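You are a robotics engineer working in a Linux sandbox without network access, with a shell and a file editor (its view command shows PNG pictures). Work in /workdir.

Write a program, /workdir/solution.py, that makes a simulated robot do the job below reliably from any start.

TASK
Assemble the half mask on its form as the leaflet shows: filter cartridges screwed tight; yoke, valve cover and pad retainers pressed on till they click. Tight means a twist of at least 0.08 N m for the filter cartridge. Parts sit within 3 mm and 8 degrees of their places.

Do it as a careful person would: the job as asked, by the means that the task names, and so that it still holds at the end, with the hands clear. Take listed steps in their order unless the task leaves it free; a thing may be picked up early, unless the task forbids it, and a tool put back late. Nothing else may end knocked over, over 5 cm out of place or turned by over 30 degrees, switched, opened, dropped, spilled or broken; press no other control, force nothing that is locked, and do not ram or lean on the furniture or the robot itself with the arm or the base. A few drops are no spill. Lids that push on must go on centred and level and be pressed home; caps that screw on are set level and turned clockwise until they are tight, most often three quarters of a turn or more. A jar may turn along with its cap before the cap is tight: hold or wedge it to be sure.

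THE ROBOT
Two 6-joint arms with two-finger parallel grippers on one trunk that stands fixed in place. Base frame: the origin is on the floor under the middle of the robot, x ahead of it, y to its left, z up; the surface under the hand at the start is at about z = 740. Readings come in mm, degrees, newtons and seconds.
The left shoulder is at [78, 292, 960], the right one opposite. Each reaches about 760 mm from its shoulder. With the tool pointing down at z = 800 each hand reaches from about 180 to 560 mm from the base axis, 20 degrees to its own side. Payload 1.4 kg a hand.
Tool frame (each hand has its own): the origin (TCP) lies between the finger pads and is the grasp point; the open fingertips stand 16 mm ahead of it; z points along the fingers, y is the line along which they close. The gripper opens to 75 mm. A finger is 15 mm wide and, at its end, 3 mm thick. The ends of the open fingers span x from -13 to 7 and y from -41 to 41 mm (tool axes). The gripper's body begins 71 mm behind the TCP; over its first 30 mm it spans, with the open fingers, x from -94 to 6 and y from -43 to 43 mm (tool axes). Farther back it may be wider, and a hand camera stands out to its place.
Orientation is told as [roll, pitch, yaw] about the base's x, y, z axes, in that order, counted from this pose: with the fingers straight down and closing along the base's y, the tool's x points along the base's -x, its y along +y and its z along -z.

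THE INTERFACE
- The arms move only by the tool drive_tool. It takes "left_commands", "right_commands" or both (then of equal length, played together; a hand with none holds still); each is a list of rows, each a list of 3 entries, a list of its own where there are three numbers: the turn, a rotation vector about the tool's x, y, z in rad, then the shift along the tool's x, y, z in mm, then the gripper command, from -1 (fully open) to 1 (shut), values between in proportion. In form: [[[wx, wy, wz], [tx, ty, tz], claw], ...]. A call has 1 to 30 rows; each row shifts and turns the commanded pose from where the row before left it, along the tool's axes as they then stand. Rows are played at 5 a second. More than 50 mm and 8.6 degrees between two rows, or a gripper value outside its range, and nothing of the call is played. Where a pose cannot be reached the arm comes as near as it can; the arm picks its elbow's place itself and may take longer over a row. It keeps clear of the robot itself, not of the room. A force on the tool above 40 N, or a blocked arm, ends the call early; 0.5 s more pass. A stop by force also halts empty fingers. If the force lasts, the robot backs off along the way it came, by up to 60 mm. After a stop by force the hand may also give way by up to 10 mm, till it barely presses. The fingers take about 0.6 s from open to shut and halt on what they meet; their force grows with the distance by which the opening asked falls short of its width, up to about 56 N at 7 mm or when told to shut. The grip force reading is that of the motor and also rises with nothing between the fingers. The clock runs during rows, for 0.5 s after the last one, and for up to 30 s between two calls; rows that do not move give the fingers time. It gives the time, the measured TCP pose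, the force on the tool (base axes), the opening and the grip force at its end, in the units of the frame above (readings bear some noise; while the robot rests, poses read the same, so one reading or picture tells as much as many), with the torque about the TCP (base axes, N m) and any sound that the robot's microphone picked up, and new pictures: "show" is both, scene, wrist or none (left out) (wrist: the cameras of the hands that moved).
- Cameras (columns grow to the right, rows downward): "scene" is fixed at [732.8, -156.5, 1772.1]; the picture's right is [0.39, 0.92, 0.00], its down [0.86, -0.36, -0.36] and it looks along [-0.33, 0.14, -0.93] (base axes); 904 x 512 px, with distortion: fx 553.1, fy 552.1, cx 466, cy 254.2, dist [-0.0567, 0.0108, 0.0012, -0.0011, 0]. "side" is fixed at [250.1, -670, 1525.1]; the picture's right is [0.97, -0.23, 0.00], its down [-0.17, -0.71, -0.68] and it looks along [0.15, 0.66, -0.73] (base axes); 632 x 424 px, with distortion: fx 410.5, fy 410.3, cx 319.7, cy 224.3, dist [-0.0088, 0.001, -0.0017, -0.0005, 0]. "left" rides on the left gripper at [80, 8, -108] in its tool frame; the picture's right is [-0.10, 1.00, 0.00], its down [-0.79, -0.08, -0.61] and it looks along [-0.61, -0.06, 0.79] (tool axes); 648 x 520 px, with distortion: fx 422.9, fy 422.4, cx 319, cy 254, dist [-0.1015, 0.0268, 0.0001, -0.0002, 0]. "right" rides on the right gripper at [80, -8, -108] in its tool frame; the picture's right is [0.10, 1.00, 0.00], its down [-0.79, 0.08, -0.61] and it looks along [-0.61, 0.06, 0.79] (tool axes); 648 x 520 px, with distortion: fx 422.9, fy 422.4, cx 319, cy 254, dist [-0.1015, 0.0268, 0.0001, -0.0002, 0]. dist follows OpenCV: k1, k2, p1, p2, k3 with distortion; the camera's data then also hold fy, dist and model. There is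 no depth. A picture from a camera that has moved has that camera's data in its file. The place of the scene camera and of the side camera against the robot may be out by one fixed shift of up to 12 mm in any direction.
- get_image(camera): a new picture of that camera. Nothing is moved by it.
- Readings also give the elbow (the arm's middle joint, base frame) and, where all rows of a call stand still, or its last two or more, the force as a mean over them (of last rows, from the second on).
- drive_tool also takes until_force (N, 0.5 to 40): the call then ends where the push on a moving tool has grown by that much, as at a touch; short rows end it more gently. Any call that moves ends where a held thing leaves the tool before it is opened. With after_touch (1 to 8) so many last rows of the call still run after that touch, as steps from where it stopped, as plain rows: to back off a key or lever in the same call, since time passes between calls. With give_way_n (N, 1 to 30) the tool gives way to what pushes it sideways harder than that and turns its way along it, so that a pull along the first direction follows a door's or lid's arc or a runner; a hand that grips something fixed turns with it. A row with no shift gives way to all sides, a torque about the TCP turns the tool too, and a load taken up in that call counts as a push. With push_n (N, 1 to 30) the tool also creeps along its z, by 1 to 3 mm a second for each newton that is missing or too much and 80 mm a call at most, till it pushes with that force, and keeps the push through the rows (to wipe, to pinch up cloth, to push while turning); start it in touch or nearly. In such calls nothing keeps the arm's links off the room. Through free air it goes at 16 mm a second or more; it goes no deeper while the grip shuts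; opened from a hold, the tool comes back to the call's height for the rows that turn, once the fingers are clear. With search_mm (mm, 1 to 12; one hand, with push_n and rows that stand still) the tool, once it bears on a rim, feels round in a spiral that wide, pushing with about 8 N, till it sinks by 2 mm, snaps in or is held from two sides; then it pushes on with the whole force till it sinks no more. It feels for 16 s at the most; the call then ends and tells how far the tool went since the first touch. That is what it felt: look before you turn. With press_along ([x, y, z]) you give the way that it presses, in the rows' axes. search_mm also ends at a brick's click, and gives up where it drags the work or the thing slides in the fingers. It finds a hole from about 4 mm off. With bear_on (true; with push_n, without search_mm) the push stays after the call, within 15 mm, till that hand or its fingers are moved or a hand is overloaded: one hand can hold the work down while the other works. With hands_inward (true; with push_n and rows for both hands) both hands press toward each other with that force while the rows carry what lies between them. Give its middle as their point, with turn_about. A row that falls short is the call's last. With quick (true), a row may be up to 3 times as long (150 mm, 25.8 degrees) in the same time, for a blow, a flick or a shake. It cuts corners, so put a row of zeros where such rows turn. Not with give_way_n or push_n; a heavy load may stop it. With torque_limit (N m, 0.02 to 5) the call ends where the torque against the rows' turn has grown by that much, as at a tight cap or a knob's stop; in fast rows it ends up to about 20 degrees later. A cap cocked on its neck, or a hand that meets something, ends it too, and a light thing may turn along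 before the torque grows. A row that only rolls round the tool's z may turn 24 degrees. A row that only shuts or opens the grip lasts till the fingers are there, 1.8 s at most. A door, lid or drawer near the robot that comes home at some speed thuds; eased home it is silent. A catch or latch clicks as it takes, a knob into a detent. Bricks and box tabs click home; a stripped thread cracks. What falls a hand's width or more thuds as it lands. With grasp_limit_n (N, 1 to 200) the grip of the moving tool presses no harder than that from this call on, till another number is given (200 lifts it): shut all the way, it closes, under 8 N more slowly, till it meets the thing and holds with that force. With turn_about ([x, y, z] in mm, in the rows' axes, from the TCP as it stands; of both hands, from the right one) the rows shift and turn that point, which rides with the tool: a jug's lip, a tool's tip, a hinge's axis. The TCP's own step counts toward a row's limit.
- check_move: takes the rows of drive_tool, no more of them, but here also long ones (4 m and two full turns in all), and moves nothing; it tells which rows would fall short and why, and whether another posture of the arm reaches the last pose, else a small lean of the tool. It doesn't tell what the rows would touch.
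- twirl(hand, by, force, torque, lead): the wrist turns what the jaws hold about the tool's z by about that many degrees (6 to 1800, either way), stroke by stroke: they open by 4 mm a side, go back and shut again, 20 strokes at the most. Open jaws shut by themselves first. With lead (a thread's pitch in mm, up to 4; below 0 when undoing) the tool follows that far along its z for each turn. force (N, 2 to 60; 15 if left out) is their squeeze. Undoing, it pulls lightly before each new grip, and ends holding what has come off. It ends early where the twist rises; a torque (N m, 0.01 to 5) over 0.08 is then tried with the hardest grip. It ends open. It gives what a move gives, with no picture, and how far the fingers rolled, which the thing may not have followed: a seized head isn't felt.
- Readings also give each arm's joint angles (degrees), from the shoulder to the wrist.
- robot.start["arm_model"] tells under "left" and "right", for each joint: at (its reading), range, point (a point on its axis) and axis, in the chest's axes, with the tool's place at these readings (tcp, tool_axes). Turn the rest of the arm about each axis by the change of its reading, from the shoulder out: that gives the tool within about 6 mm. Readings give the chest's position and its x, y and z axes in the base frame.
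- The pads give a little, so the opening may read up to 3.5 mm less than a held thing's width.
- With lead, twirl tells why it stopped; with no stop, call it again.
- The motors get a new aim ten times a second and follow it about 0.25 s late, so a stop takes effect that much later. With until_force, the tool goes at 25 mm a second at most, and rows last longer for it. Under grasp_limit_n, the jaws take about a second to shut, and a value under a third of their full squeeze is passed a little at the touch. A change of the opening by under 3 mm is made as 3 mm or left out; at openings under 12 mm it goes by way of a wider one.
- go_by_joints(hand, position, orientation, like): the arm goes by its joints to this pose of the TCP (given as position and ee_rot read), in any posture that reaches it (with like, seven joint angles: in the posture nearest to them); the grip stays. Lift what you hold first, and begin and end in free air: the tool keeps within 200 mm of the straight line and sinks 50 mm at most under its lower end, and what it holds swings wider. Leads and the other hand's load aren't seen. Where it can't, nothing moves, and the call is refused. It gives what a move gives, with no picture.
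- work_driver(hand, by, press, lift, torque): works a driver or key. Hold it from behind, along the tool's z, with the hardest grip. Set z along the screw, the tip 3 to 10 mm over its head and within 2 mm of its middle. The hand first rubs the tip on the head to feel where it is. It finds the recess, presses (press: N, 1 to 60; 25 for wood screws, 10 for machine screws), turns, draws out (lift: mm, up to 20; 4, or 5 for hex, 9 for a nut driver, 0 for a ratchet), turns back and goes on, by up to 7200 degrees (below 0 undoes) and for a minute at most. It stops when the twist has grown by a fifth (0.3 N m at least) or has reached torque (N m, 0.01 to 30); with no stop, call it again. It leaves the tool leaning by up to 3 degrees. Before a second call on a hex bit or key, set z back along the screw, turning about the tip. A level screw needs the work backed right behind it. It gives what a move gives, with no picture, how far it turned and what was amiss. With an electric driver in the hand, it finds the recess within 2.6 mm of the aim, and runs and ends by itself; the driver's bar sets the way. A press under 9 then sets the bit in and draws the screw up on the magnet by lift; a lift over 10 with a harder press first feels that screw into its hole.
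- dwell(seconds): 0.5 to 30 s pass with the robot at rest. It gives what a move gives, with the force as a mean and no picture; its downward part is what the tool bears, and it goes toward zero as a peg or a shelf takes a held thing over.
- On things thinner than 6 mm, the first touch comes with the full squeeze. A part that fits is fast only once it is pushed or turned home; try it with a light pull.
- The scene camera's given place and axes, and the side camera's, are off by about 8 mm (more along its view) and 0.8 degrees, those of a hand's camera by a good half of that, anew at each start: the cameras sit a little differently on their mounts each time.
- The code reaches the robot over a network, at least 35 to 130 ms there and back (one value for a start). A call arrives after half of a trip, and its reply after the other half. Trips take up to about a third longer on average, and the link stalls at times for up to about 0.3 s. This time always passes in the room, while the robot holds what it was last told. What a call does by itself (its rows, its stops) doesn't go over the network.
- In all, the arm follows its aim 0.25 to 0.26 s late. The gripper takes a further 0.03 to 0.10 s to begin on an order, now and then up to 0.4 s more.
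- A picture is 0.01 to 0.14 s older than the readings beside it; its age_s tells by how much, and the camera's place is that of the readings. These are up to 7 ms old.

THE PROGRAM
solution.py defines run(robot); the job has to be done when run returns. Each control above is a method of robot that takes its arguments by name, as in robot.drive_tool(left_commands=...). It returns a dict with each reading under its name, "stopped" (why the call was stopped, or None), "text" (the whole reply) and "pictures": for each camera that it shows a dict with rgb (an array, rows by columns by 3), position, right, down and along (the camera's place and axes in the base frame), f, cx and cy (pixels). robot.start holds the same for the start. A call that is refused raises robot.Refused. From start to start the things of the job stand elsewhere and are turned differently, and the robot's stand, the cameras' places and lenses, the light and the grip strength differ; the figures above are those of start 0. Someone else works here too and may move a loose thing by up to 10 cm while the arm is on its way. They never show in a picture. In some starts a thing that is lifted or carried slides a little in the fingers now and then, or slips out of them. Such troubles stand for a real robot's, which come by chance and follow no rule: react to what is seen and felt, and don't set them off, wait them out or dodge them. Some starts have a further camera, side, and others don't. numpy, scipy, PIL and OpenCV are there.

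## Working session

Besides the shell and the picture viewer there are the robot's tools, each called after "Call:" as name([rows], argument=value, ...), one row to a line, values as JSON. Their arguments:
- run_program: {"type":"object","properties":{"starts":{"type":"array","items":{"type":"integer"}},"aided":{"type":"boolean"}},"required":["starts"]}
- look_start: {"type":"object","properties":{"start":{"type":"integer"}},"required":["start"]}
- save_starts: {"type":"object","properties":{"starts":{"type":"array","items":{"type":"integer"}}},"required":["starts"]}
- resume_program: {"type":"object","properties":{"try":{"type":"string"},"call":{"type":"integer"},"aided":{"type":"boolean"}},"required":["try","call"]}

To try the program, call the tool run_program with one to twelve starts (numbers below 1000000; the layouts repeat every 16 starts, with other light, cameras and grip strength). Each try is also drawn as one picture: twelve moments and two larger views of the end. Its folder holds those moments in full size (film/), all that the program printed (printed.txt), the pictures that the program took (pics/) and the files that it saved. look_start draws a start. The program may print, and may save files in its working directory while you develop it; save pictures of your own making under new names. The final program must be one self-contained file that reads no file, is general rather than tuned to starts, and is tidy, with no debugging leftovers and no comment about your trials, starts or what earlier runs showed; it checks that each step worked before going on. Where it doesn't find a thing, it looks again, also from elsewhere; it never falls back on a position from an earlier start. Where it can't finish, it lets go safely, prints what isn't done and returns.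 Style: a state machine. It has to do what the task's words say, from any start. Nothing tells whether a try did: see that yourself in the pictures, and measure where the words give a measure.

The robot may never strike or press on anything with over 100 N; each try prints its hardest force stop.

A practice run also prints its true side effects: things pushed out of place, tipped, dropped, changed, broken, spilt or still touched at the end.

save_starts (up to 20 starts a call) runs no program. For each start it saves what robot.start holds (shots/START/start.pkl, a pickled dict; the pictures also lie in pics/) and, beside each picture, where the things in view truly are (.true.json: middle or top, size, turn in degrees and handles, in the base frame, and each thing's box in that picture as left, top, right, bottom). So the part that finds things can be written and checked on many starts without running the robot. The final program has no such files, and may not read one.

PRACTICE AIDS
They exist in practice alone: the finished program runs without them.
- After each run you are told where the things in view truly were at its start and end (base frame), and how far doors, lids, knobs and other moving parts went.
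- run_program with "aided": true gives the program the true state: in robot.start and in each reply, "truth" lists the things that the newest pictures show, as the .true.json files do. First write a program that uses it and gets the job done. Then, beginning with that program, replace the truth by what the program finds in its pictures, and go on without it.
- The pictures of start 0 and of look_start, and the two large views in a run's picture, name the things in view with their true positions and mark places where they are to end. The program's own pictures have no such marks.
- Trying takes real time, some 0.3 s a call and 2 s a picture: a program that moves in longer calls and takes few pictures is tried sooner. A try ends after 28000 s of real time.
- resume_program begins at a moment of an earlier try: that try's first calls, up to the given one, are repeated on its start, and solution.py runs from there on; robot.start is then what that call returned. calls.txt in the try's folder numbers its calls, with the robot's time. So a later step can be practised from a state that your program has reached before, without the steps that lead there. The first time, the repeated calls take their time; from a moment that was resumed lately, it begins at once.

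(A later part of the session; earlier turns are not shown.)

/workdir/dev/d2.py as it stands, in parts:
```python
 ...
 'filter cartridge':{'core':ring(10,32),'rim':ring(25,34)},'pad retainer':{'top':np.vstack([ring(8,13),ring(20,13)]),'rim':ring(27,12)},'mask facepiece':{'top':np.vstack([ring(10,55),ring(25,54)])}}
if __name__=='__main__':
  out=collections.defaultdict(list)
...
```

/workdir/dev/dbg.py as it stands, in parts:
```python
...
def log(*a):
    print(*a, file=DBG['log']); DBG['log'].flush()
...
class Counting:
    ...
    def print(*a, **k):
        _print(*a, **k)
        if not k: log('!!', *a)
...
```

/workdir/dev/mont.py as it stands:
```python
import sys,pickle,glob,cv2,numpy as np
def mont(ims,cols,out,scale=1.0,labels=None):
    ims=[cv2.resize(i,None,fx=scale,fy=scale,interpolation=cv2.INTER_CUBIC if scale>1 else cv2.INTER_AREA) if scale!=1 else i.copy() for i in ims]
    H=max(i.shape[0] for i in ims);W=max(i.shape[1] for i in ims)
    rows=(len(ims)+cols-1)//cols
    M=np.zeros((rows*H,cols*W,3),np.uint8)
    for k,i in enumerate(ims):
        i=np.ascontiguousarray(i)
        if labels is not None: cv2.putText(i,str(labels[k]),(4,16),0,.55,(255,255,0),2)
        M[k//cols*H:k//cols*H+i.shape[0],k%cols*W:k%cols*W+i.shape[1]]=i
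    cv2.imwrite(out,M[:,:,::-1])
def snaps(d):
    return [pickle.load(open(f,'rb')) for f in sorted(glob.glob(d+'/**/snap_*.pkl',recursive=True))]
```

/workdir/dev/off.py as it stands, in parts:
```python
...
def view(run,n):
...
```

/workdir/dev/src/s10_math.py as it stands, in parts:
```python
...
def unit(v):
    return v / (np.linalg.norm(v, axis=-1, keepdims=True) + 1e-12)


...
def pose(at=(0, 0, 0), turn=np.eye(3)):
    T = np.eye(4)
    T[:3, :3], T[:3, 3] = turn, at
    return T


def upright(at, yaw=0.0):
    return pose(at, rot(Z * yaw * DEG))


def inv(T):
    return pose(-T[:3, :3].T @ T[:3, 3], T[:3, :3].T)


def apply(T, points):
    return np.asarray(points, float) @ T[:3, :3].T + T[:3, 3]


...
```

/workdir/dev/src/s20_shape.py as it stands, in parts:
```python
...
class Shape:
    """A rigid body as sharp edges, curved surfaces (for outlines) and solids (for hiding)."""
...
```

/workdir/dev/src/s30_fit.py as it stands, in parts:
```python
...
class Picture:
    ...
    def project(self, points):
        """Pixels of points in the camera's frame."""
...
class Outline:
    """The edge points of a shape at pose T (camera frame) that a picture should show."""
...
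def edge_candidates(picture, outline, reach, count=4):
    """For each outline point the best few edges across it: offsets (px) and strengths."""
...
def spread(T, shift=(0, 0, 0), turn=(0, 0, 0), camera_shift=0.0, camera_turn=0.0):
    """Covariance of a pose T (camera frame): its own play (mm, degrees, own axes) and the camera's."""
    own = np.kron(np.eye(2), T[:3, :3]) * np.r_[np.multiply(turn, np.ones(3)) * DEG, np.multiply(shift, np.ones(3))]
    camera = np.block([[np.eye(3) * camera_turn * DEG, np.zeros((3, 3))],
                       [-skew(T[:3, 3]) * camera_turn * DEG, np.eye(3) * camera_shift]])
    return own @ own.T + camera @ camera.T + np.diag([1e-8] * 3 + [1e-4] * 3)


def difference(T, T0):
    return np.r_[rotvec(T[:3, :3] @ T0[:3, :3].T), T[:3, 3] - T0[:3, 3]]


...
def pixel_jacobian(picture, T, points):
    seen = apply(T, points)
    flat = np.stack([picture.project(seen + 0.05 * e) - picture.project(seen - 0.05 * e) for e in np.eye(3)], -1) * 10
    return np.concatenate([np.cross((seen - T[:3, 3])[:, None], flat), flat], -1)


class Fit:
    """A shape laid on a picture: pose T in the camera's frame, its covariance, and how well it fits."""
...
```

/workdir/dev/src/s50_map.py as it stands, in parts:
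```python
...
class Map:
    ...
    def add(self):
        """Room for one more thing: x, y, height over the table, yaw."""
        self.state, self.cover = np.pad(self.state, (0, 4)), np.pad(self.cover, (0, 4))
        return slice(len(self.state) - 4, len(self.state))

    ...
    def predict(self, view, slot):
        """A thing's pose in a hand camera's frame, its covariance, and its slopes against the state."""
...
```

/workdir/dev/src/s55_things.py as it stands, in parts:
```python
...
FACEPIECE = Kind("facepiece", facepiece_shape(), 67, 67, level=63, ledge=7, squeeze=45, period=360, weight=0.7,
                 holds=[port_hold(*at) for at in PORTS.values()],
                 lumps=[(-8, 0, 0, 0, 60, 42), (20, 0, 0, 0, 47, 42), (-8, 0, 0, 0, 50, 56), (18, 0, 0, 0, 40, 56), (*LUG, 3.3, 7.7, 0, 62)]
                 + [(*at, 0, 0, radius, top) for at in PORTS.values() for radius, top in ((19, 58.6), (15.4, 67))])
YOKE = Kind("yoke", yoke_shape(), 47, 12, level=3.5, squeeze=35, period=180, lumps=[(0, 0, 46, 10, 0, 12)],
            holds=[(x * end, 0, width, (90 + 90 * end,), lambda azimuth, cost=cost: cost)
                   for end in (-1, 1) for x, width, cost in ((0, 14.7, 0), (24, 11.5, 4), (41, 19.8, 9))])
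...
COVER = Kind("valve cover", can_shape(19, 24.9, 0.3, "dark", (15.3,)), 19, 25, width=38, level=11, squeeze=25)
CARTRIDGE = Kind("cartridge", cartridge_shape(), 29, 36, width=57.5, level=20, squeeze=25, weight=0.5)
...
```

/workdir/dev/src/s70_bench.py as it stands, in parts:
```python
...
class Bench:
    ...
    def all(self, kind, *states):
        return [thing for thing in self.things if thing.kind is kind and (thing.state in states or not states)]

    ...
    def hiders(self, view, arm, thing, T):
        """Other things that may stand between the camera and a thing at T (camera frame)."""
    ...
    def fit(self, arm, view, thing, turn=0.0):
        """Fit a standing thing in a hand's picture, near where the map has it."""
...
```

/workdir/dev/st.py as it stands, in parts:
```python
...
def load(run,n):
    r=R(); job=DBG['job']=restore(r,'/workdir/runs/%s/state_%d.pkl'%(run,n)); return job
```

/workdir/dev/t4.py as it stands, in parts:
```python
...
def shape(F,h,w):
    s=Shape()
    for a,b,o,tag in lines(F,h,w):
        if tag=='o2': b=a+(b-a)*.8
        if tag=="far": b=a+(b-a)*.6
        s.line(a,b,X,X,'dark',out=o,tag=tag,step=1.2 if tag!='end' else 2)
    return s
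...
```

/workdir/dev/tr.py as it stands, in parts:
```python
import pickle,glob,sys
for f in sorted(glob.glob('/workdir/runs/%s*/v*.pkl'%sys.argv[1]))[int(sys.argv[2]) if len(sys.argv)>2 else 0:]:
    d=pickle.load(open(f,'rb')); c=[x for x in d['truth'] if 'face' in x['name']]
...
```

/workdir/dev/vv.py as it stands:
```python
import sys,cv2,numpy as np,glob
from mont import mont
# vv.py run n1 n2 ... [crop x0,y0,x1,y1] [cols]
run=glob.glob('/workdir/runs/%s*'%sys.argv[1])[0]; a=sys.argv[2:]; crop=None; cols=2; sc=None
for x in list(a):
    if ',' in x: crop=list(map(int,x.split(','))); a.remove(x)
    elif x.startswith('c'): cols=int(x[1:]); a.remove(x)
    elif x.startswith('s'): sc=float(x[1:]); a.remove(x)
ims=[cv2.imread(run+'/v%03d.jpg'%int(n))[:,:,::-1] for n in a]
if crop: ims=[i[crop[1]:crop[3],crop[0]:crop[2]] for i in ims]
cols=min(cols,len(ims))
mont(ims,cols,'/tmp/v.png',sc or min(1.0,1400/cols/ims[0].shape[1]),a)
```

```bash
cd /workdir/dev; mkdir -p bak; cp -r src bak/src_045; cat > lg.sh <<'E'
#!/bin/bash
# lg.sh RUN 'from-regex' nlines [grep -v regex]
f=$(ls -d /workdir/runs/$1* | head -1)/log.txt
n=$(grep -n -m1 -E "$2" $f | cut -d: -f1)
tail -n +$n $f | grep -v -E "${4:-zzzz}" | head -n ${3:-40} | sed -E 's/ wall [0-9]+ cpu [0-9]+//; s/lea:[^ ]*//; s/(outval|stryok|valcov):[^ ]*\/[0-3] //g' | cut -c1-${W:-190}
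E
chmod +x lg.sh; ./lg.sh 045_start0 'OFFER cartridge' 40 settle; echo; ./lg.sh 045_start3 'OFFER cartridge' 30 settle
```

```text
== c368 t511 OFFER cartridge right | masfac:555,-20,783/-90/0 inlval:557,20,820/129/0 inlval:556,-59,820/-140/0 filcar:303,36,785/129/0
    v075 see facepiece OK s 0.62 n 255 sur 0.8 at [554.9 -26.1 748.1] -0.6 drift [-0.3  1.2  0.5]
    v075 load cartridge OK s 0.80 n 345 sur 1.9 moved [0.1 0.  0.1] [ 0.   0.3 -0. ] w 57.2
   sight [-2.76  2.99 29.64] [  0.1   0.2 -29.5]
    v076 see facepiece OK s 0.58 n 239 sur 1.0 at [554.9 -26.1 748.1] -0.6 drift [-1.1  1.8  0.5]
    v076 load cartridge OK s 0.80 n 345 sur 1.9 moved [-0.  0.  0.] [-0. -0.  0.] w 57.2
   sight [-0.77  0.95 14.16] [  0.1  -0.  -30. ]
    v077 see facepiece OK s 0.59 n 246 sur 1.4 at [554.9 -26.1 748.1] -0.6 drift [-1.1  2.6  1.2]
    v077 load cartridge OK s 0.80 n 345 sur 1.9 moved [ 0. -0.  0.] [ 0.  0. -0.] w 57.2
   sight [-0.32  1.17 13.79] [  0.1  -0.1 -29.9]
    v078 see facepiece OK s 0.59 n 243 sur 1.1 at [554.9 -26.1 748.1] -0.6 drift [-1.1  2.2  0.7]
    v078 load cartridge OK s 0.81 n 345 sur 1.9 moved [-0.  0.  0.] [-0. -0.  0.] w 57.2
   sight [-0.22 -0.59 13.49] [ -0.1   0.1 -30. ]
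    v079 see facepiece OK s 0.59 n 254 sur 1.1 at [554.9 -26.1 748.1] -0.6 drift [-0.8  2.1  0.6]
    v079 load cartridge OK s 0.81 n 345 sur 1.9 moved [ 0. -0. -0.] [ 0. -0. -0.] w 57.2
   sight [ 0.32 -0.35 14.23] [ -0.    0.1 -30. ]
== c401 t547 INSPECT cartridge right | masfac:555,-20,783/-90/0 inlval:557,20,820/129/0 inlval:556,-59,820/-140/0 filcar:557,20,840/98/1 
    v080 see facepiece OK s 0.50 n 137 sur 1.2 at [554.9 -26.1 748.1] -0.6 drift [-1.4  2.2  0.6]
    v080 see cartridge FAIL s 0.34 n 356 sur 0.9 at [557.3  13.9 808.7] 0.0 drift [-1.4  2.2  0.6]
   measure cartridge None
    v081 see facepiece OK s 0.71 n 258 sur 0.7 at [554.8 -26.  748. ] -0.5 drift [ 0.1 -0.3  0.1]
    v081 see cartridge FAIL s 0.39 n 333 sur 3.0 at [557.3  13.9 808.7] 0.0 drift [ 0.1 -0.3  0.1]
   measure cartridge None
    v082 see facepiece OK s 0.81 n 241 sur 0.8 at [554.9 -26.1 747.9] -0.6 drift [-0.4  0.4  0.4]
    v082 see cartridge FAIL s 0.38 n 324 sur 3.4 at [557.2  14.  808.6] 0.0 drift [-0.4  0.4  0.4]
   measure cartridge None
    v083 see facepiece OK s 0.73 n 263 sur 0.8 at [555.3 -25.9 747.9] -0.5 drift [-0.3 -0.2  0.4]
    v083 see cartridge FAIL s 0.36 n 351 sur 3.1 at [557.4  13.9 808.5] 0.0 drift [-0.3 -0.2  0.4]
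   measure cartridge None
!! INSPECT: the cartridge is not on its seat
== c414 t567 RECOVER cartridge right | masfac:554,-20,783/-90/0 inlval:557,20,820/129/0 inlval:556,-59,820/-140/0 filcar:549,16,830/111/18 
== c416 t570 SURVEY cartridge right | masfac:554,-20,783/-90/0 inlval:557,20,820/129/0 inlval:556,-59,820/-140/0 filcar:549,16,830/111/18 
  things form fix 555,-26 | leafle fix 702,89 | facepi fix 555,-25 | yoke fix 595,-26 | outlet fix 515,-24 | inlet  fix 557,14 | inlet  fix 557,-65 | valve  fix 515,-25 | cartri loo 596,89 |
== c447 t632 CHOOSE cartridge right | masfac:554,-20,783/-90/0 inlval:557,20,820/129/0 inlval:556,-59,820/-140/0 filcar:549,16,830/111/18 
  plan cartridge [318.59 -83.03] 23.3 right tilt 35.0 w 57.5 spot None
== c447 t632 FETCH cartridge right | masfac:554,-20,783/-90/0 inlval:557,20,820/129/0 inlval:556,-59,820/-140/0 filcar:549,16,830/111/18 
    v090 see cartridge OK s 0.81 n 304 sur 1.0 at [317.1 -79.  737.4] 0.0 drift [0.5 0.1 0.5]
    v091 see cartridge OK s 0.82 n 366 sur 1.4 at [316.9 -78.7 737.8] 0.0 drift [0.5 0.2 0.2]
    v092 see cartridge OK s 0.80 n 371 sur 1.5 at [316.9 -78.7 737.8] 0.0 drift [ 0.5  0.6 -0.1]
    v093 load cartridge OK s 0.75 n 343 sur 0.5 moved [-0.2 -0.  -0.2] [ 0.  -0.1 -0. ] w 56.9

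== c390 t596 OFFER cartridge right | masfac:554,-121,783/-90/0 inlval:556,-161,820/75/0 inlval:555,-81,820/-125/0 filcar:368,-75,781/-174/0 
    v088 see facepiece OK s 0.74 n 242 sur 0.6 at [ 562.9 -106.2  748.3] 1.8 drift [0.2 0.6 0.2]
    v088 load cartridge OK s 0.78 n 334 sur 1.4 moved [ 0.  -0.  -0.2] [ 0.1 -0.1 -0. ] w 57.1
   sight [-0.11  1.85 30.03] [  0.3  -0.2 -19.9]
    v089 see facepiece OK s 0.66 n 224 sur 0.7 at [ 562.9 -106.2  748.3] 1.8 drift [-0.1  1.4  0.3]
    v089 load cartridge OK s 0.80 n 334 sur 1.4 moved [-0.1  0.1  0.1] [-0.1 -0.   0. ] w 57.1
   sight [ 0.05  0.51 13.39] [  0.2  -0.2 -20. ]
    v090 see facepiece OK s 0.64 n 239 sur 0.8 at [ 562.9 -106.2  748.3] 1.8 drift [0.1 1.6 0.3]
    v090 load cartridge OK s 0.80 n 334 sur 1.4 moved [ 0. -0. -0.] [-0.  0.  0.] w 57.1
   sight [ 0.13  0.18 14.64] [  0.1  -0.  -20. ]
== c409 t620 INSPECT cartridge right | masfac:554,-121,783/-90/0 inlval:556,-161,820/75/0 inlval:555,-81,820/-125/0 filcar:555,-81,841/168/1 
    v091 see facepiece OK s 0.54 n 186 sur 0.8 at [ 562.9 -106.2  748.3] 1.8 drift [ 0.3  1.  -0.1]
    v091 see cartridge FAIL s 0.32 n 341 sur 1.2 at [563.6 -66.2 808.9] 0.0 drift [ 0.3  1.  -0.1]
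   measure cartridge None
    v092 see facepiece OK s 0.69 n 294 sur 0.5 at [ 562.9 -106.1  748.4] 1.7 drift [-0.2 -0.3 -0.5]
    v092 see cartridge FAIL s 0.37 n 339 sur 2.7 at [563.6 -66.2 808.9] 0.0 drift [-0.2 -0.3 -0.5]
   measure cartridge None
    v093 see facepiece OK s 0.66 n 290 sur 0.8 at [ 563.2 -106.   748.5] 1.7 drift [-0.5 -0.3 -0.5]
    v093 see cartridge FAIL s 0.39 n 320 sur 3.8 at [563.7 -66.1 809. ] 0.0 drift [-0.5 -0.3 -0.5]
   measure cartridge None
    v094 see facepiece OK s 0.72 n 243 sur 0.5 at [ 563.  -106.2  748.6] 1.8 drift [ 0.2  0.6 -0. ]
    v094 see cartridge FAIL s 0.37 n 370 sur 1.8 at [564.  -66.  809.1] 0.0 drift [ 0.2  0.6 -0. ]
   measure cartridge None
!! INSPECT: the cartridge is not on its seat
== c422 t640 RECOVER cartridge right | masfac:554,-121,783/-90/0 inlval:556,-161,820/75/0 inlval:555,-81,820/-125/0 filcar:544,-82,830/162/24 
== c424 t643 SURVEY cartridge right | masfac:554,-121,783/-90/0 inlval:556,-161,820/75/0 inlval:555,-81,820/-125/0 filcar:544,-82,830/162/24 
  t=672 c437 reply {'left hand out of reach, approached as far as the arm can': "row 2 (row 2: the arm would meet the robot's body; short by 26.0 mm and 0.0 degrees)"}
!! SURVEY: the arm was stopped: left hand out of reach, approached as far as the arm can
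  things form fix 563,-105 | leafle fix 736,-81 | facepi fix 563,-106 | yoke fix 605,-105 | outlet fix 523,-107 | inlet  fix 564,-66 | inlet  fix 565,-146 | valve  fix 523,-106 | cartri loo 
== c437 t672 RECOVER cartridge right | masfac:554,-121,783/-90/0 inlval:556,-161,820/75/0 inlval:555,-81,820/-125/0 filcar:544,-82,830/162/24
```

```bash
cd /workdir/dev; python vv.py 045_start0 79 80 81 82 300,300,1100,900; cp /tmp/v.png /tmp/v1.png; for s in 2 5 6 7; do echo S$s; ./lg.sh 045_start$s 'OFFER cartridge' 400 'settle|see |load |work' | grep -A3 -B1 "INSPECT cartridge" | cut -c1-200 | sed -E 's/masfac:[^ ]*\/0 //'; done
```

```text
S2
   sight [-0.19  0.13 13.  ] [ 0.1  0.2 64.9]
== c448 t581 INSPECT cartridge right | inlval:556,-161,820/148/0 inlval:556,-81,820/105/0 filcar:556,-80,839/-114/1 
   measure cartridge [1.24 0.38 5.08]
== c449 t581 SCREW cartridge right | inlval:556,-160,820/153/0 inlval:559,-78,825/124/44 filcar:557,-80,832/-115/0 
   measure cartridge [1.21 1.87 4.79]
--
== c491 t659 CHOOSE cartridge right | inlval:555,-159,820/153/0 inlval:559,-79,824/118/27 filcar:557,-80,830/54/0
== c491 t659 INSPECT cartridge right | inlval:555,-159,820/153/0 inlval:559,-79,824/118/27 filcar:557,-80,830/54/0
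   measure cartridge [ 1.13 -0.4   4.56]
== c492 t659 SCREW cartridge right | inlval:555,-159,820/153/0 inlval:559,-79,824/118/27 filcar:557,-80,830/54/0
   measure cartridge None
--
== c504 t689 CHOOSE cartridge right | inlval:555,-160,820/153/0 inlval:560,-79,824/118/27 filcar:557,-80,830/62/0
== c504 t689 INSPECT cartridge right | inlval:555,-160,820/153/0 inlval:560,-79,824/118/27 filcar:557,-80,830/62/0
   measure cartridge [ 0.93 -0.05  4.5 ]
== c505 t689 SCREW cartridge right | inlval:555,-160,820/153/0 inlval:560,-79,824/118/27 filcar:557,-80,830/62/0
   measure cartridge [0.92 1.51 3.29]
--
   sight [ 0.03  0.2  14.05] [ 0.  -0.1 39.9]
== c625 t876 INSPECT cartridge right | inlval:555,-159,820/153/0 inlval:556,-80,822/123/10 filcar:555,-160,840/-102/0 filcar:557,-80,826/65/0 
   measure cartridge None
   measure cartridge None
   measure cartridge None
S5
  t=450 c316 reply {'heard': 'thud'}
== c319 t456 INSPECT cartridge left | inlval:555,139,820/-5/0 inlval:555,220,820/-45/0 filcar:555,219,840/96/1 
   measure cartridge None
   measure cartridge None
   measure cartridge None
--
   sight [ 0.3   0.3  13.01] [-0.1 -0.  35. ]
== c426 t593 INSPECT cartridge left | inlval:556,139,820/-6/0 inlval:545,177,809/16/114 filcar:556,220,839/73/0 
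   measure cartridge None
   measure cartridge None
   measure cartridge None
--
   sight [-0.4   0.03 15.41] [-0.4 -0.5 45.1]
== c515 t740 INSPECT cartridge left | inlval:556,140,820/-7/0 inlval:545,177,809/16/114 filcar:557,220,840/-79/0 filcar:267,668,767/-173/80 
   measure cartridge [0.77 0.14 5.96]
== c516 t740 SCREW cartridge left | inlval:556,140,820/-4/0 inlval:543,180,809/19/114 filcar:557,220,832/-82/0 filcar:267,668,767/-173/80 
   measure cartridge [0.46 1.04 5.26]
S6
   sight [-0.13  0.37 14.21] [-0.   0.  19.9]
== c343 t463 INSPECT cartridge right | inlval:556,-81,820/100/0 inlval:556,-161,820/-74/0 filcar:555,-81,840/174/1 
   measure cartridge [1.03 0.33 5.6 ]
== c344 t463 SCREW cartridge right | inlval:559,-80,824/131/36 inlval:556,-159,820/-77/0 filcar:557,-80,832/174/0 
   measure cartridge [0.39 0.6  5.97]
--
   sight [ 0.    0.61 12.67] [  0.1   0.  -20.1]
== c489 t690 INSPECT cartridge right | inlval:556,-80,822/133/10 inlval:555,-159,820/-77/0 filcar:554,-160,839/-26/1 filcar:556,-80,826/-7/0 
   measure cartridge [0.99 0.14 5.7 ]
== c490 t690 SCREW cartridge right | inlval:555,-80,820/135/0 inlval:558,-159,823/-121/24 filcar:557,-160,832/-25/0 filcar:556,-80,826/-5/0 
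   measure cartridge [1.05 0.56 5.42]
S7
   sight [-0.11  0.14 13.07] [  0.   -0.2 -25. ]
== c405 t574 INSPECT cartridge right | inlval:555,-211,820/-112/0 inlval:555,-131,820/-104/0 filcar:555,-131,839/-124/1 
   measure cartridge [1.18 0.33 5.48]
== c406 t574 SCREW cartridge right | inlval:555,-210,820/-114/0 inlval:559,-128,825/-56/59 filcar:557,-130,832/-121/0 
   measure cartridge [1.35 1.01 5.04]
--
== c431 t629 CHOOSE cartridge right | inlval:555,-210,820/-115/0 inlval:559,-128,825/-56/60 filcar:557,-130,831/144/0
== c431 t629 INSPECT cartridge right | inlval:555,-210,820/-115/0 inlval:559,-128,825/-56/60 filcar:557,-130,831/144/0
   measure cartridge [ 0.43 -0.13  5.77]
== c432 t629 SCREW cartridge right | inlval:555,-210,820/-115/0 inlval:559,-128,825/-56/60 filcar:557,-130,831/144/0
   measure cartridge [0.53 0.67 4.48]
--
   sight [-0.11  0.01 14.29] [ 0.  -0.  -5.2]
== c584 t862 INSPECT cartridge right | inlval:555,-210,820/-113/0 inlval:557,-131,824/-127/66 filcar:556,-130,826/60/0 filcar:554,-210,841/67/0 
   measure cartridge None
   measure cartridge None
   measure cartridge None
```

View /tmp/v1.png

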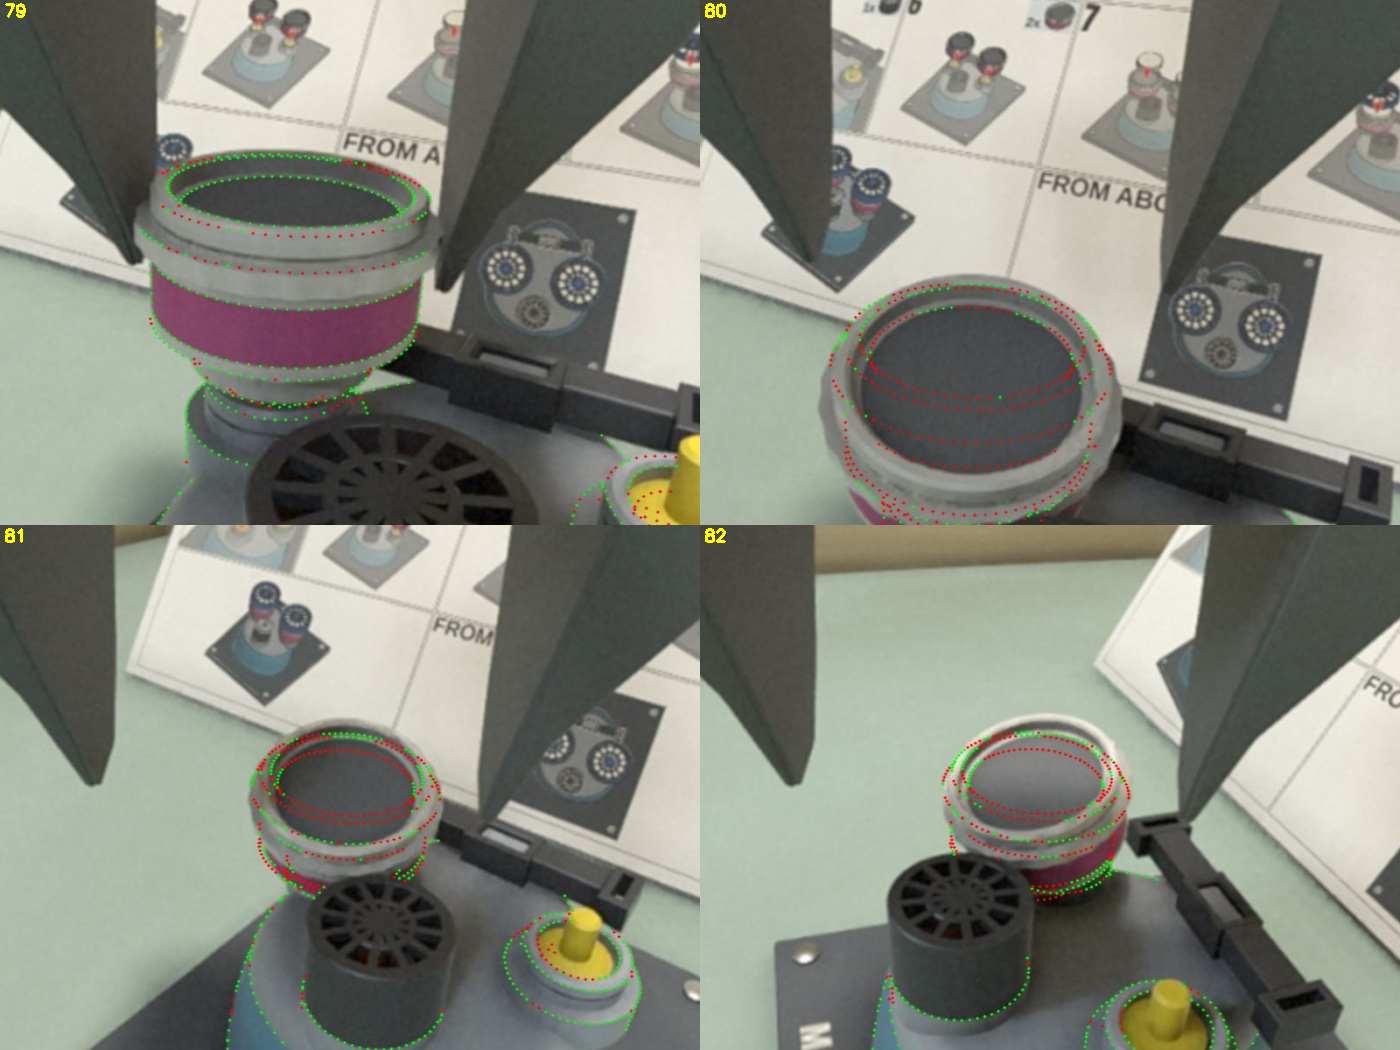

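```bash
cd /workdir/dev; python - <<'E'
import pickle,glob,numpy as np
d=pickle.load(open('/workdir/runs/045_start6/v080.pkl','rb')); print(d['truth'][:3])
E
```

```text
[{'name': 'mask facepiece', 'centre': [554.0, -120.0, 783.0], 'size': [118.0, 133.0, 67.0], 'yaw': -90.0, 'tilt': 0, 'foot_top_z': [750.0, 817.0]}, {'name': 'inlet valve', 'centre': [559.0, -79.0, 824.0], 'size': [21.0, 21.0, 16.0], 'yaw': 135.0, 'tilt': 27, 'foot_top_z': [810.0, 837.0]}, {'name': 'inlet valve', 'centre': [556.0, -159.0, 820.0], 'size': [21.0, 21.0, 16.0], 'yaw': -77.0, 'tilt': 0, 'foot_top_z': [812.0, 828.0]}]
```

```bash
cd /workdir/dev; python - <<'E'
import pickle,glob,numpy as np,collections
acc=collections.defaultdict(set)
for f in sorted(glob.glob('/workdir/runs/04[1-5]_*/v*.pkl')):
    T=pickle.load(open(f,'rb'))['truth'] or []
    m=[t for t in T if 'facep' in t['name'] and t['centre'][2]==783 and t['tilt']==0]
    if not m: continue
    m=m[0]; a=np.radians(m['yaw']+90); R=np.array([[np.cos(a),np.sin(a)],[-np.sin(a),np.cos(a)]])
    for t in T:
        d=np.subtract(t['centre'],m['centre'])
        if t is not m and np.hypot(*d[:2])<60 and t['tilt']<=1 and d[2]>10:
            e=R@d[:2]; acc[(t['name'],int(np.round(e[1]/40)),int(d[2]))].add((f.split('/')[3],*e.round(2)))
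for k,v in sorted(acc.items()):
    a=np.array([x[1:] for x in v],float)
    if len(a)>=3: print(k,len(a),a.mean(0).round(2),a.std(0).round(2))
E
ls /workdir/runs | head -50 | tr '\n' ' '
```

```text
('filter cartridge', -1, 43) 3 [  2.03 -39.97] [0.29 0.02]
('filter cartridge', -1, 57) 3 [  1.13 -39.32] [0.8  0.47]
('filter cartridge', -1, 58) 4 [  0.84 -39.49] [0.85 0.5 ]
('filter cartridge', 1, 43) 10 [ 1.78 40.03] [0.49 0.03]
('filter cartridge', 1, 44) 4 [ 1.98 40.03] [0.41 0.02]
('filter cartridge', 1, 45) 4 [ 2.15 40.02] [0.15 0.02]
('filter cartridge', 1, 46) 4 [ 1.98 40.03] [0.25 0.03]
('filter cartridge', 1, 47) 4 [ 2.15 40.02] [0.15 0.02]
('filter cartridge', 1, 48) 4 [ 1.98 40.03] [0.41 0.02]
('filter cartridge', 1, 49) 9 [ 2.1  40.02] [0.65 0.03]
('filter cartridge', 1, 56) 7 [ 1.04 39.86] [0.54 0.35]
('filter cartridge', 1, 57) 9 [ 1.44 40.23] [0.84 0.64]
('filter cartridge', 1, 58) 5 [ 1.06 40.61] [0.12 0.8 ]
('filter cartridge', 1, 73) 6 [ 0.55 40.67] [1.37 1.7 ]
('filter cartridge', 1, 80) 4 [ 3.56 39.82] [0.77 3.78]
('inlet valve', -1, 37) 31 [  1.91 -39.95] [0.75 0.65]
('inlet valve', -1, 46) 3 [  0.67 -39.67] [0.47 0.94]
('inlet valve', -1, 47) 5 [  0.  -40.6] [0.63 1.85]
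('inlet valve', -1, 48) 5 [  0.26 -40.61] [0.81 0.49]
('inlet valve', -1, 49) 3 [  0.33 -40.67] [0.47 0.47]
('inlet valve', -1, 60) 3 [ -0.23 -39.68] [1.08 0.48]
('inlet valve', -1, 63) 4 [  0. -38.] [1.58 0.71]
('inlet valve', 1, 37) 26 [ 1.69 39.93] [0.69 0.67]
('inlet valve', 1, 46) 4 [ 0.6 40. ] [0.53 0.7 ]
('inlet valve', 1, 47) 3 [ 0.91 39.99] [0.71 0.81]
('inlet valve', 1, 48) 4 [ 0.25 39.75] [0.43 0.83]
('outlet valve', 0, 37) 48 [-39.96   0.04] [0.71 0.79]
('outlet valve', 0, 42) 4 [-43.   -0.5] [0.71 0.5 ]
('outlet valve', 0, 46) 8 [-41.5    0.38] [0.87 0.48]
('outlet valve', 0, 47) 15 [-41.53  -0.27] [1.15 0.77]
('outlet valve', 0, 48) 7 [-41.86   0.  ] [0.99 0.93]
('strap yoke', 0, 25) 31 [41.   0.1] [0.01 0.47]
('strap yoke', 0, 26) 16 [41.38  0.06] [0.48 0.43]
('valve cover', 0, 38) 20 [-40.    -0.17] [0.01 0.4 ]
('valve cover', 0, 39) 9 [-40.     0.08] [0.   0.34]
('valve cover', 0, 50) 3 [-40.67   1.  ] [0.47 0.82]
('valve cover', 0, 51) 6 [-40.83   0.5 ] [0.69 0.96]
('valve cover', 0, 52) 4 [-40.25   0.25] [0.83 0.83]
002_start1 003_start0 004_start0 005_start0 006_start0 007_start0 008_start14 008_start15 008_start5 008_start7 009_start0 010_start1 011_start0 012_start0 013_start0 014_start0 015_start0 016_start0 017_start0 018_start0 019_start0 020_start0 021_start0 022_start0 023_start0 024_start0 025_start0 026_start0 027_start0 028_start0 029_start0 030_start0 031_start0 032_start0 033_start0 034_start0 035_start0 036_start0 038_start1 038_start2 039_start2 040_start2 041_start0 041_start2 041_start3 041_start5 042_start2 043_start0 043_start2 043_start3 
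```

```bash
cd /workdir/dev; cat > cal2.py <<'E'
# joint refinement of facepiece + seated parts' edge models (coaxial constraint)
from off import *
import multiprocessing as mp
def subs(shape):
    out=[]
    for k,e in enumerate(shape.edges): s=Shape(); s.edges=[e]; s.solids=shape.solids; out.append(s)
    for k,e in enumerate(shape.surfaces): s=Shape(); s.surfaces=[e]; s.solids=shape.solids; out.append(s)
    return out
def ident(kind,s):
    P=(s.edges[0][0][:,0] if s.edges else s.surfaces[0][0].reshape(-1,3)); c=(P.max(0)+P.min(0))/2; r=np.hypot(*(P[:,:2]-c[:2]).T)
    if r.std()<.25 and r.mean()>3 and len(P)>11: return (kind.name[:5],'ring' if s.edges else 'wall',round(r.mean(),1),round(c[2],1)),c
    if r.mean()>25 and len(P)>90: return (kind.name[:5],'seam' if s.edges else 'surf',round(r.mean(),1),round(c[2],1)),np.zeros(3)
    return (kind.name[:5],'line',0,round(c[2])),None
SUB={k:[(s,*ident(k,s)) for s in subs(k.shape)] for k in (FACEPIECE,CARTRIDGE,COVER,YOKE)}
def one(arg):
    run,n=arg
    try: b,a,v=view(run,n)
    except Exception as e: return None
    T=v.truth or []; m=[t for t in T if 'facep' in t['name'] and t['centre'][2]==783 and t['tilt']==0]
    face=b.all(FACEPIECE)[0]
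    if not m or face.state!='fixed': return None
    f=b.fit(a,v,face)
    if f.score<.55 or f.count<120: return None
    items=[(face,np.eye(4),False)]
    for th in b.all(CARTRIDGE,'fixed')+b.all(COVER,'fixed')+b.all(YOKE,'fixed'):
        L=inv(face.place)@th.place; 
        tr=[t for t in T if th.kind.name.split()[-1] in t['name'] and np.hypot(t['centre'][0]-m[0]['centre'][0]-L[0,3],t['centre'][1]-m[0]['centre'][1]-L[1,3])<3 and t['tilt']==0]
        if not tr: continue
        z=tr[0]['centre'][2]
        if th.kind is CARTRIDGE and z<=832:
            g=b.fit(a,v,th); L=pose((2,40*np.sign(L[1,3]),(inv(f.T)@g.T)[2,3] if z>826 else ZT))
            items.append((th,L,z>826))
        if th.kind is COVER and z==821: items.append((th,pose((-40,0,58.5)),False))
        if th.kind is YOKE and z==808: items.append((th,upright((41,0,52),90),False))
    rows=[]
    for i,(th,L,freez) in enumerate(items):
        P=f.T@L; hid=b.hiders(v,a,th,P)
        if th is not face:
            g=Fit(v,th.kind.shape,P,spread(P,1.5,(.3,.3,.5 if th.kind.period else 0)),0,hid); 
            if g.score<.55: continue
            Q=g.T
        else: Q=P
        for s,key,c in SUB[th.kind]:
            o=Outline(v,s,Q,hid)
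            if len(o.points)<2: continue
            off,st=edge_candidates(v,o,3); k=np.argmax(st*np.exp(-.5*(off/1.2)**2),1); off=off[np.arange(len(k)),k]; st=st[np.arange(len(k)),k]
            ok=(st>.25)&(np.abs(off)<1.8)
            if not ok.any(): continue
            target=o.pixels+o.across*off[:,None]; pts=apply(L,o.points)
            res=((target-v.project(apply(f.T,pts)))*o.across).sum(1)
            J=(pixel_jacobian(v,f.T,pts)*o.across[...,None]).sum(1)
            Jz=J[:,3:]@f.T[:3,2]
            Jr=(J[:,3:]*(unit((o.points-c)*(1,1,0))@(f.T@L)[:3,:3].T)).sum(1) if c is not None else 0*Jz
            rows.append((key,i if freez else 0,res[ok],J[ok],Jr[ok],Jz[ok]))
    Tp,S,_=b.room.predict(v,face.slot)
    return run,n,rows,np.linalg.inv(S),difference(f.T,Tp),np.linalg.norm(f.T[:3,3]),[x[0].kind.name for x in items]
ZT=57.4
if __name__=='__main__':
    args=[(f.split('/')[3],int(f[-7:-4])) for p in sys.argv[1:] for f in sorted(glob.glob('/workdir/runs/%s*/v*.pkl'%p))]
    R_=[r for r in mp.Pool(os.cpu_count()).map(one,args) if r]
    pickle.dump(R_,open('/tmp/cal2.pkl','wb')); print(len(R_),len(args))
E
nproc; export OMP_NUM_THREADS=1 OPENBLAS_NUM_THREADS=1; time python cal2.py 045 043_start3 043_start6
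```

```text
2
416 1016
real	5m58.056s
user	10m59.793s
sys	0m29.772s
```

```bash
cd /workdir/dev; cat > cal3.py <<'E'
import pickle,numpy as np,collections,sys
np.set_printoptions(suppress=True,precision=2,linewidth=200)
D=pickle.load(open('/tmp/cal2.pkl','rb'))
cnt=collections.Counter()
for d in D:
    for r in d[2]: cnt[r[0]]+=len(r[2])
keys=sorted(cnt); idx={k:2*i for i,k in enumerate(keys)}; N=2*len(keys)
th=np.zeros(N); loc=[np.zeros(9) for d in D]
for it in range(6):
    A=np.eye(N)/.5**2*20; g=-A@th; keep=[]
    for d,l in zip(D,loc):
        Jl=[];Jg=[];r=[]
        for key,fz,res,J,Jr,Jz in d[2]:
            a=np.zeros((len(res),9)); a[:,:6]=J
            if fz: a[:,5+min(fz,3)]=Jz
            b=np.zeros((len(res),N)); b[:,idx[key]]=Jr; b[:,idx[key]+1]=Jz
            Jl.append(a);Jg.append(b);r.append(res)
        Jl,Jg,r=np.vstack(Jl),np.vstack(Jg),np.concatenate(r); e=r-Jl@l-Jg@th
        w=1/(1+(e/(2 if it<1 else .6))**2)/(6*.6**2)
        Pl=np.eye(9)*.1; Pl[:6,:6]=d[3]; H=(Jl.T*w)@Jl+Pl; gl=(Jl.T*w)@e-Pl@(l+np.r_[d[4],0,0,0]); C=(Jl.T*w)@Jg; Hi=np.linalg.inv(H)
        A+=(Jg.T*w)@Jg-C.T@Hi@C; g+=(Jg.T*w)@e-C.T@Hi@gl; keep.append((Hi,gl,C,e))
    s=np.linalg.solve(A,g); th+=s
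    for l,(Hi,gl,C,e) in zip(loc,keep): l+=Hi@(gl-C@s)
    print(it,np.median(np.abs(np.concatenate([k[3] for k in keep]))))
sd=np.sqrt(np.diag(np.linalg.inv(A)))
for k in keys: print(k,cnt[k],th[idx[k]:idx[k]+2],sd[idx[k]:idx[k]+2])
L=np.array([l[3:6] for l in loc]); dist=np.array([d[5] for d in D])
for lo,hi in ((0,140),(140,170),(170,210),(210,500)):
    m=(dist>lo)&(dist<=hi); print(lo,hi,m.sum(),L[m].mean(0),L[m].std(0))
E
python cal3.py
```

```text
0 0.3563318103531388
1 0.25736105792032005
2 0.24076586380677892
3 0.2364602318337563
4 0.2351217942687064
5 0.23460890238174037
('cartr', 'ring', np.float64(18.0), np.float64(0.0)) 482 [-0.04  0.22] [0.08 0.08]
('cartr', 'ring', np.float64(21.0), np.float64(32.0)) 1889 [-0.07 -0.06] [0.02 0.04]
('cartr', 'ring', np.float64(23.0), np.float64(36.0)) 3087 [-0.36  0.12] [0.02 0.03]
('cartr', 'ring', np.float64(26.1), np.float64(35.6)) 2853 [-0.12  0.53] [0.02 0.03]
('cartr', 'ring', np.float64(26.2), np.float64(12.4)) 1727 [-0.2   0.37] [0.03 0.05]
('cartr', 'ring', np.float64(26.2), np.float64(23.2)) 727 [-0.26  0.46] [0.08 0.06]
('cartr', 'ring', np.float64(26.5), np.float64(10.3)) 1632 [-0.39  0.17] [0.04 0.06]
('cartr', 'ring', np.float64(28.9), np.float64(30.7)) 2070 [-0.19  0.23] [0.02 0.04]
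('cartr', 'wall', np.float64(26.2), np.float64(17.8)) 259 [-0.08 -0.  ] [0.04 0.11]
('facep', 'line', 0, 54) 186 [ 0. -0.] [0.11 0.11]
('facep', 'line', 0, 62) 592 [ 0. -0.] [0.11 0.05]
('facep', 'line', 0, 63) 8461 [ 0.   -0.36] [0.11 0.03]
('facep', 'ring', np.float64(9.5), np.float64(62.8)) 6754 [ 0.   -0.19] [0.01 0.03]
('facep', 'ring', np.float64(11.2), np.float64(67.0)) 22474 [-0.05 -0.37] [0.01 0.03]
('facep', 'ring', np.float64(14.9), np.float64(66.5)) 25945 [ 0.13 -0.1 ] [0.   0.03]
('facep', 'ring', np.float64(19.0), np.float64(58.6)) 28281 [-0.01 -0.2 ] [0.   0.03]
('facep', 'seam', np.float64(55.5), np.float64(41.1)) 8299 [-0.11 -0.4 ] [0.01 0.03]
('facep', 'surf', np.float64(48.0), np.float64(48.2)) 7670 [ 0.01 -0.26] [0.02 0.04]
('facep', 'surf', np.float64(59.8), np.float64(22.1)) 7055 [-0.03  0.15] [0.02 0.08]
('facep', 'wall', np.float64(15.4), np.float64(64.0)) 2332 [-0.33  0.  ] [0.01 0.11]
('facep', 'wall', np.float64(19.0), np.float64(52.3)) 7539 [ 0.02 -0.  ] [0.01 0.11]
('valve', 'ring', np.float64(15.3), np.float64(24.9)) 4364 [ 0.04 -0.07] [0.01 0.03]
('valve', 'ring', np.float64(18.7), np.float64(24.6)) 4547 [ 0.22 -0.08] [0.01 0.03]
('valve', 'ring', np.float64(19.0), np.float64(0.0)) 1787 [-0.13 -0.13] [0.03 0.05]
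('valve', 'wall', np.float64(19.0), np.float64(12.1)) 2600 [-0.16 -0.  ] [0.01 0.11]
('yoke', 'line', 0, 0) 115 [0.  0.1] [0.11 0.09]
('yoke', 'line', 0, 2) 3161 [0.   0.15] [0.11 0.03]
('yoke', 'line', 0, 3) 5087 [0.   0.09] [0.11 0.03]
('yoke', 'line', 0, 6) 1632 [0. 0.] [0.11 0.11]
('yoke', 'line', 0, 7) 3733 [ 0. -0.] [0.11 0.11]
('yoke', 'line', 0, 12) 40635 [ 0.   -0.11] [0.11 0.03]
0 140 0 [nan nan nan] [nan nan nan]
140 170 8 [ 0.    0.28 -0.15] [0.07 0.05 0.21]
170 210 120 [ 0.    0.2  -0.12] [0.11 0.11 0.15]
210 500 270 [ 0.01  0.17 -0.08] [0.14 0.14 0.29]/workdir/dev/cal3.py:29: RuntimeWarning: Mean of empty slice.
  m=(dist>lo)&(dist<=hi); print(lo,hi,m.sum(),L[m].mean(0),L[m].std(0))
numpy/_core/_methods.py:136: RuntimeWarning: invalid value encountered in divide
  ret = um.true_divide(
numpy/_core/_methods.py:222: RuntimeWarning: Degrees of freedom <= 0 for slice
  ret = _var(a, axis=axis, dtype=dtype, out=out, ddof=ddof,
numpy/_core/_methods.py:180: RuntimeWarning: invalid value encountered in divide
  arrmean = um.true_divide(arrmean, div, out=arrmean,
numpy/_core/_methods.py:211: RuntimeWarning: invalid value encountered in divide
  ret = um.true_divide(
```

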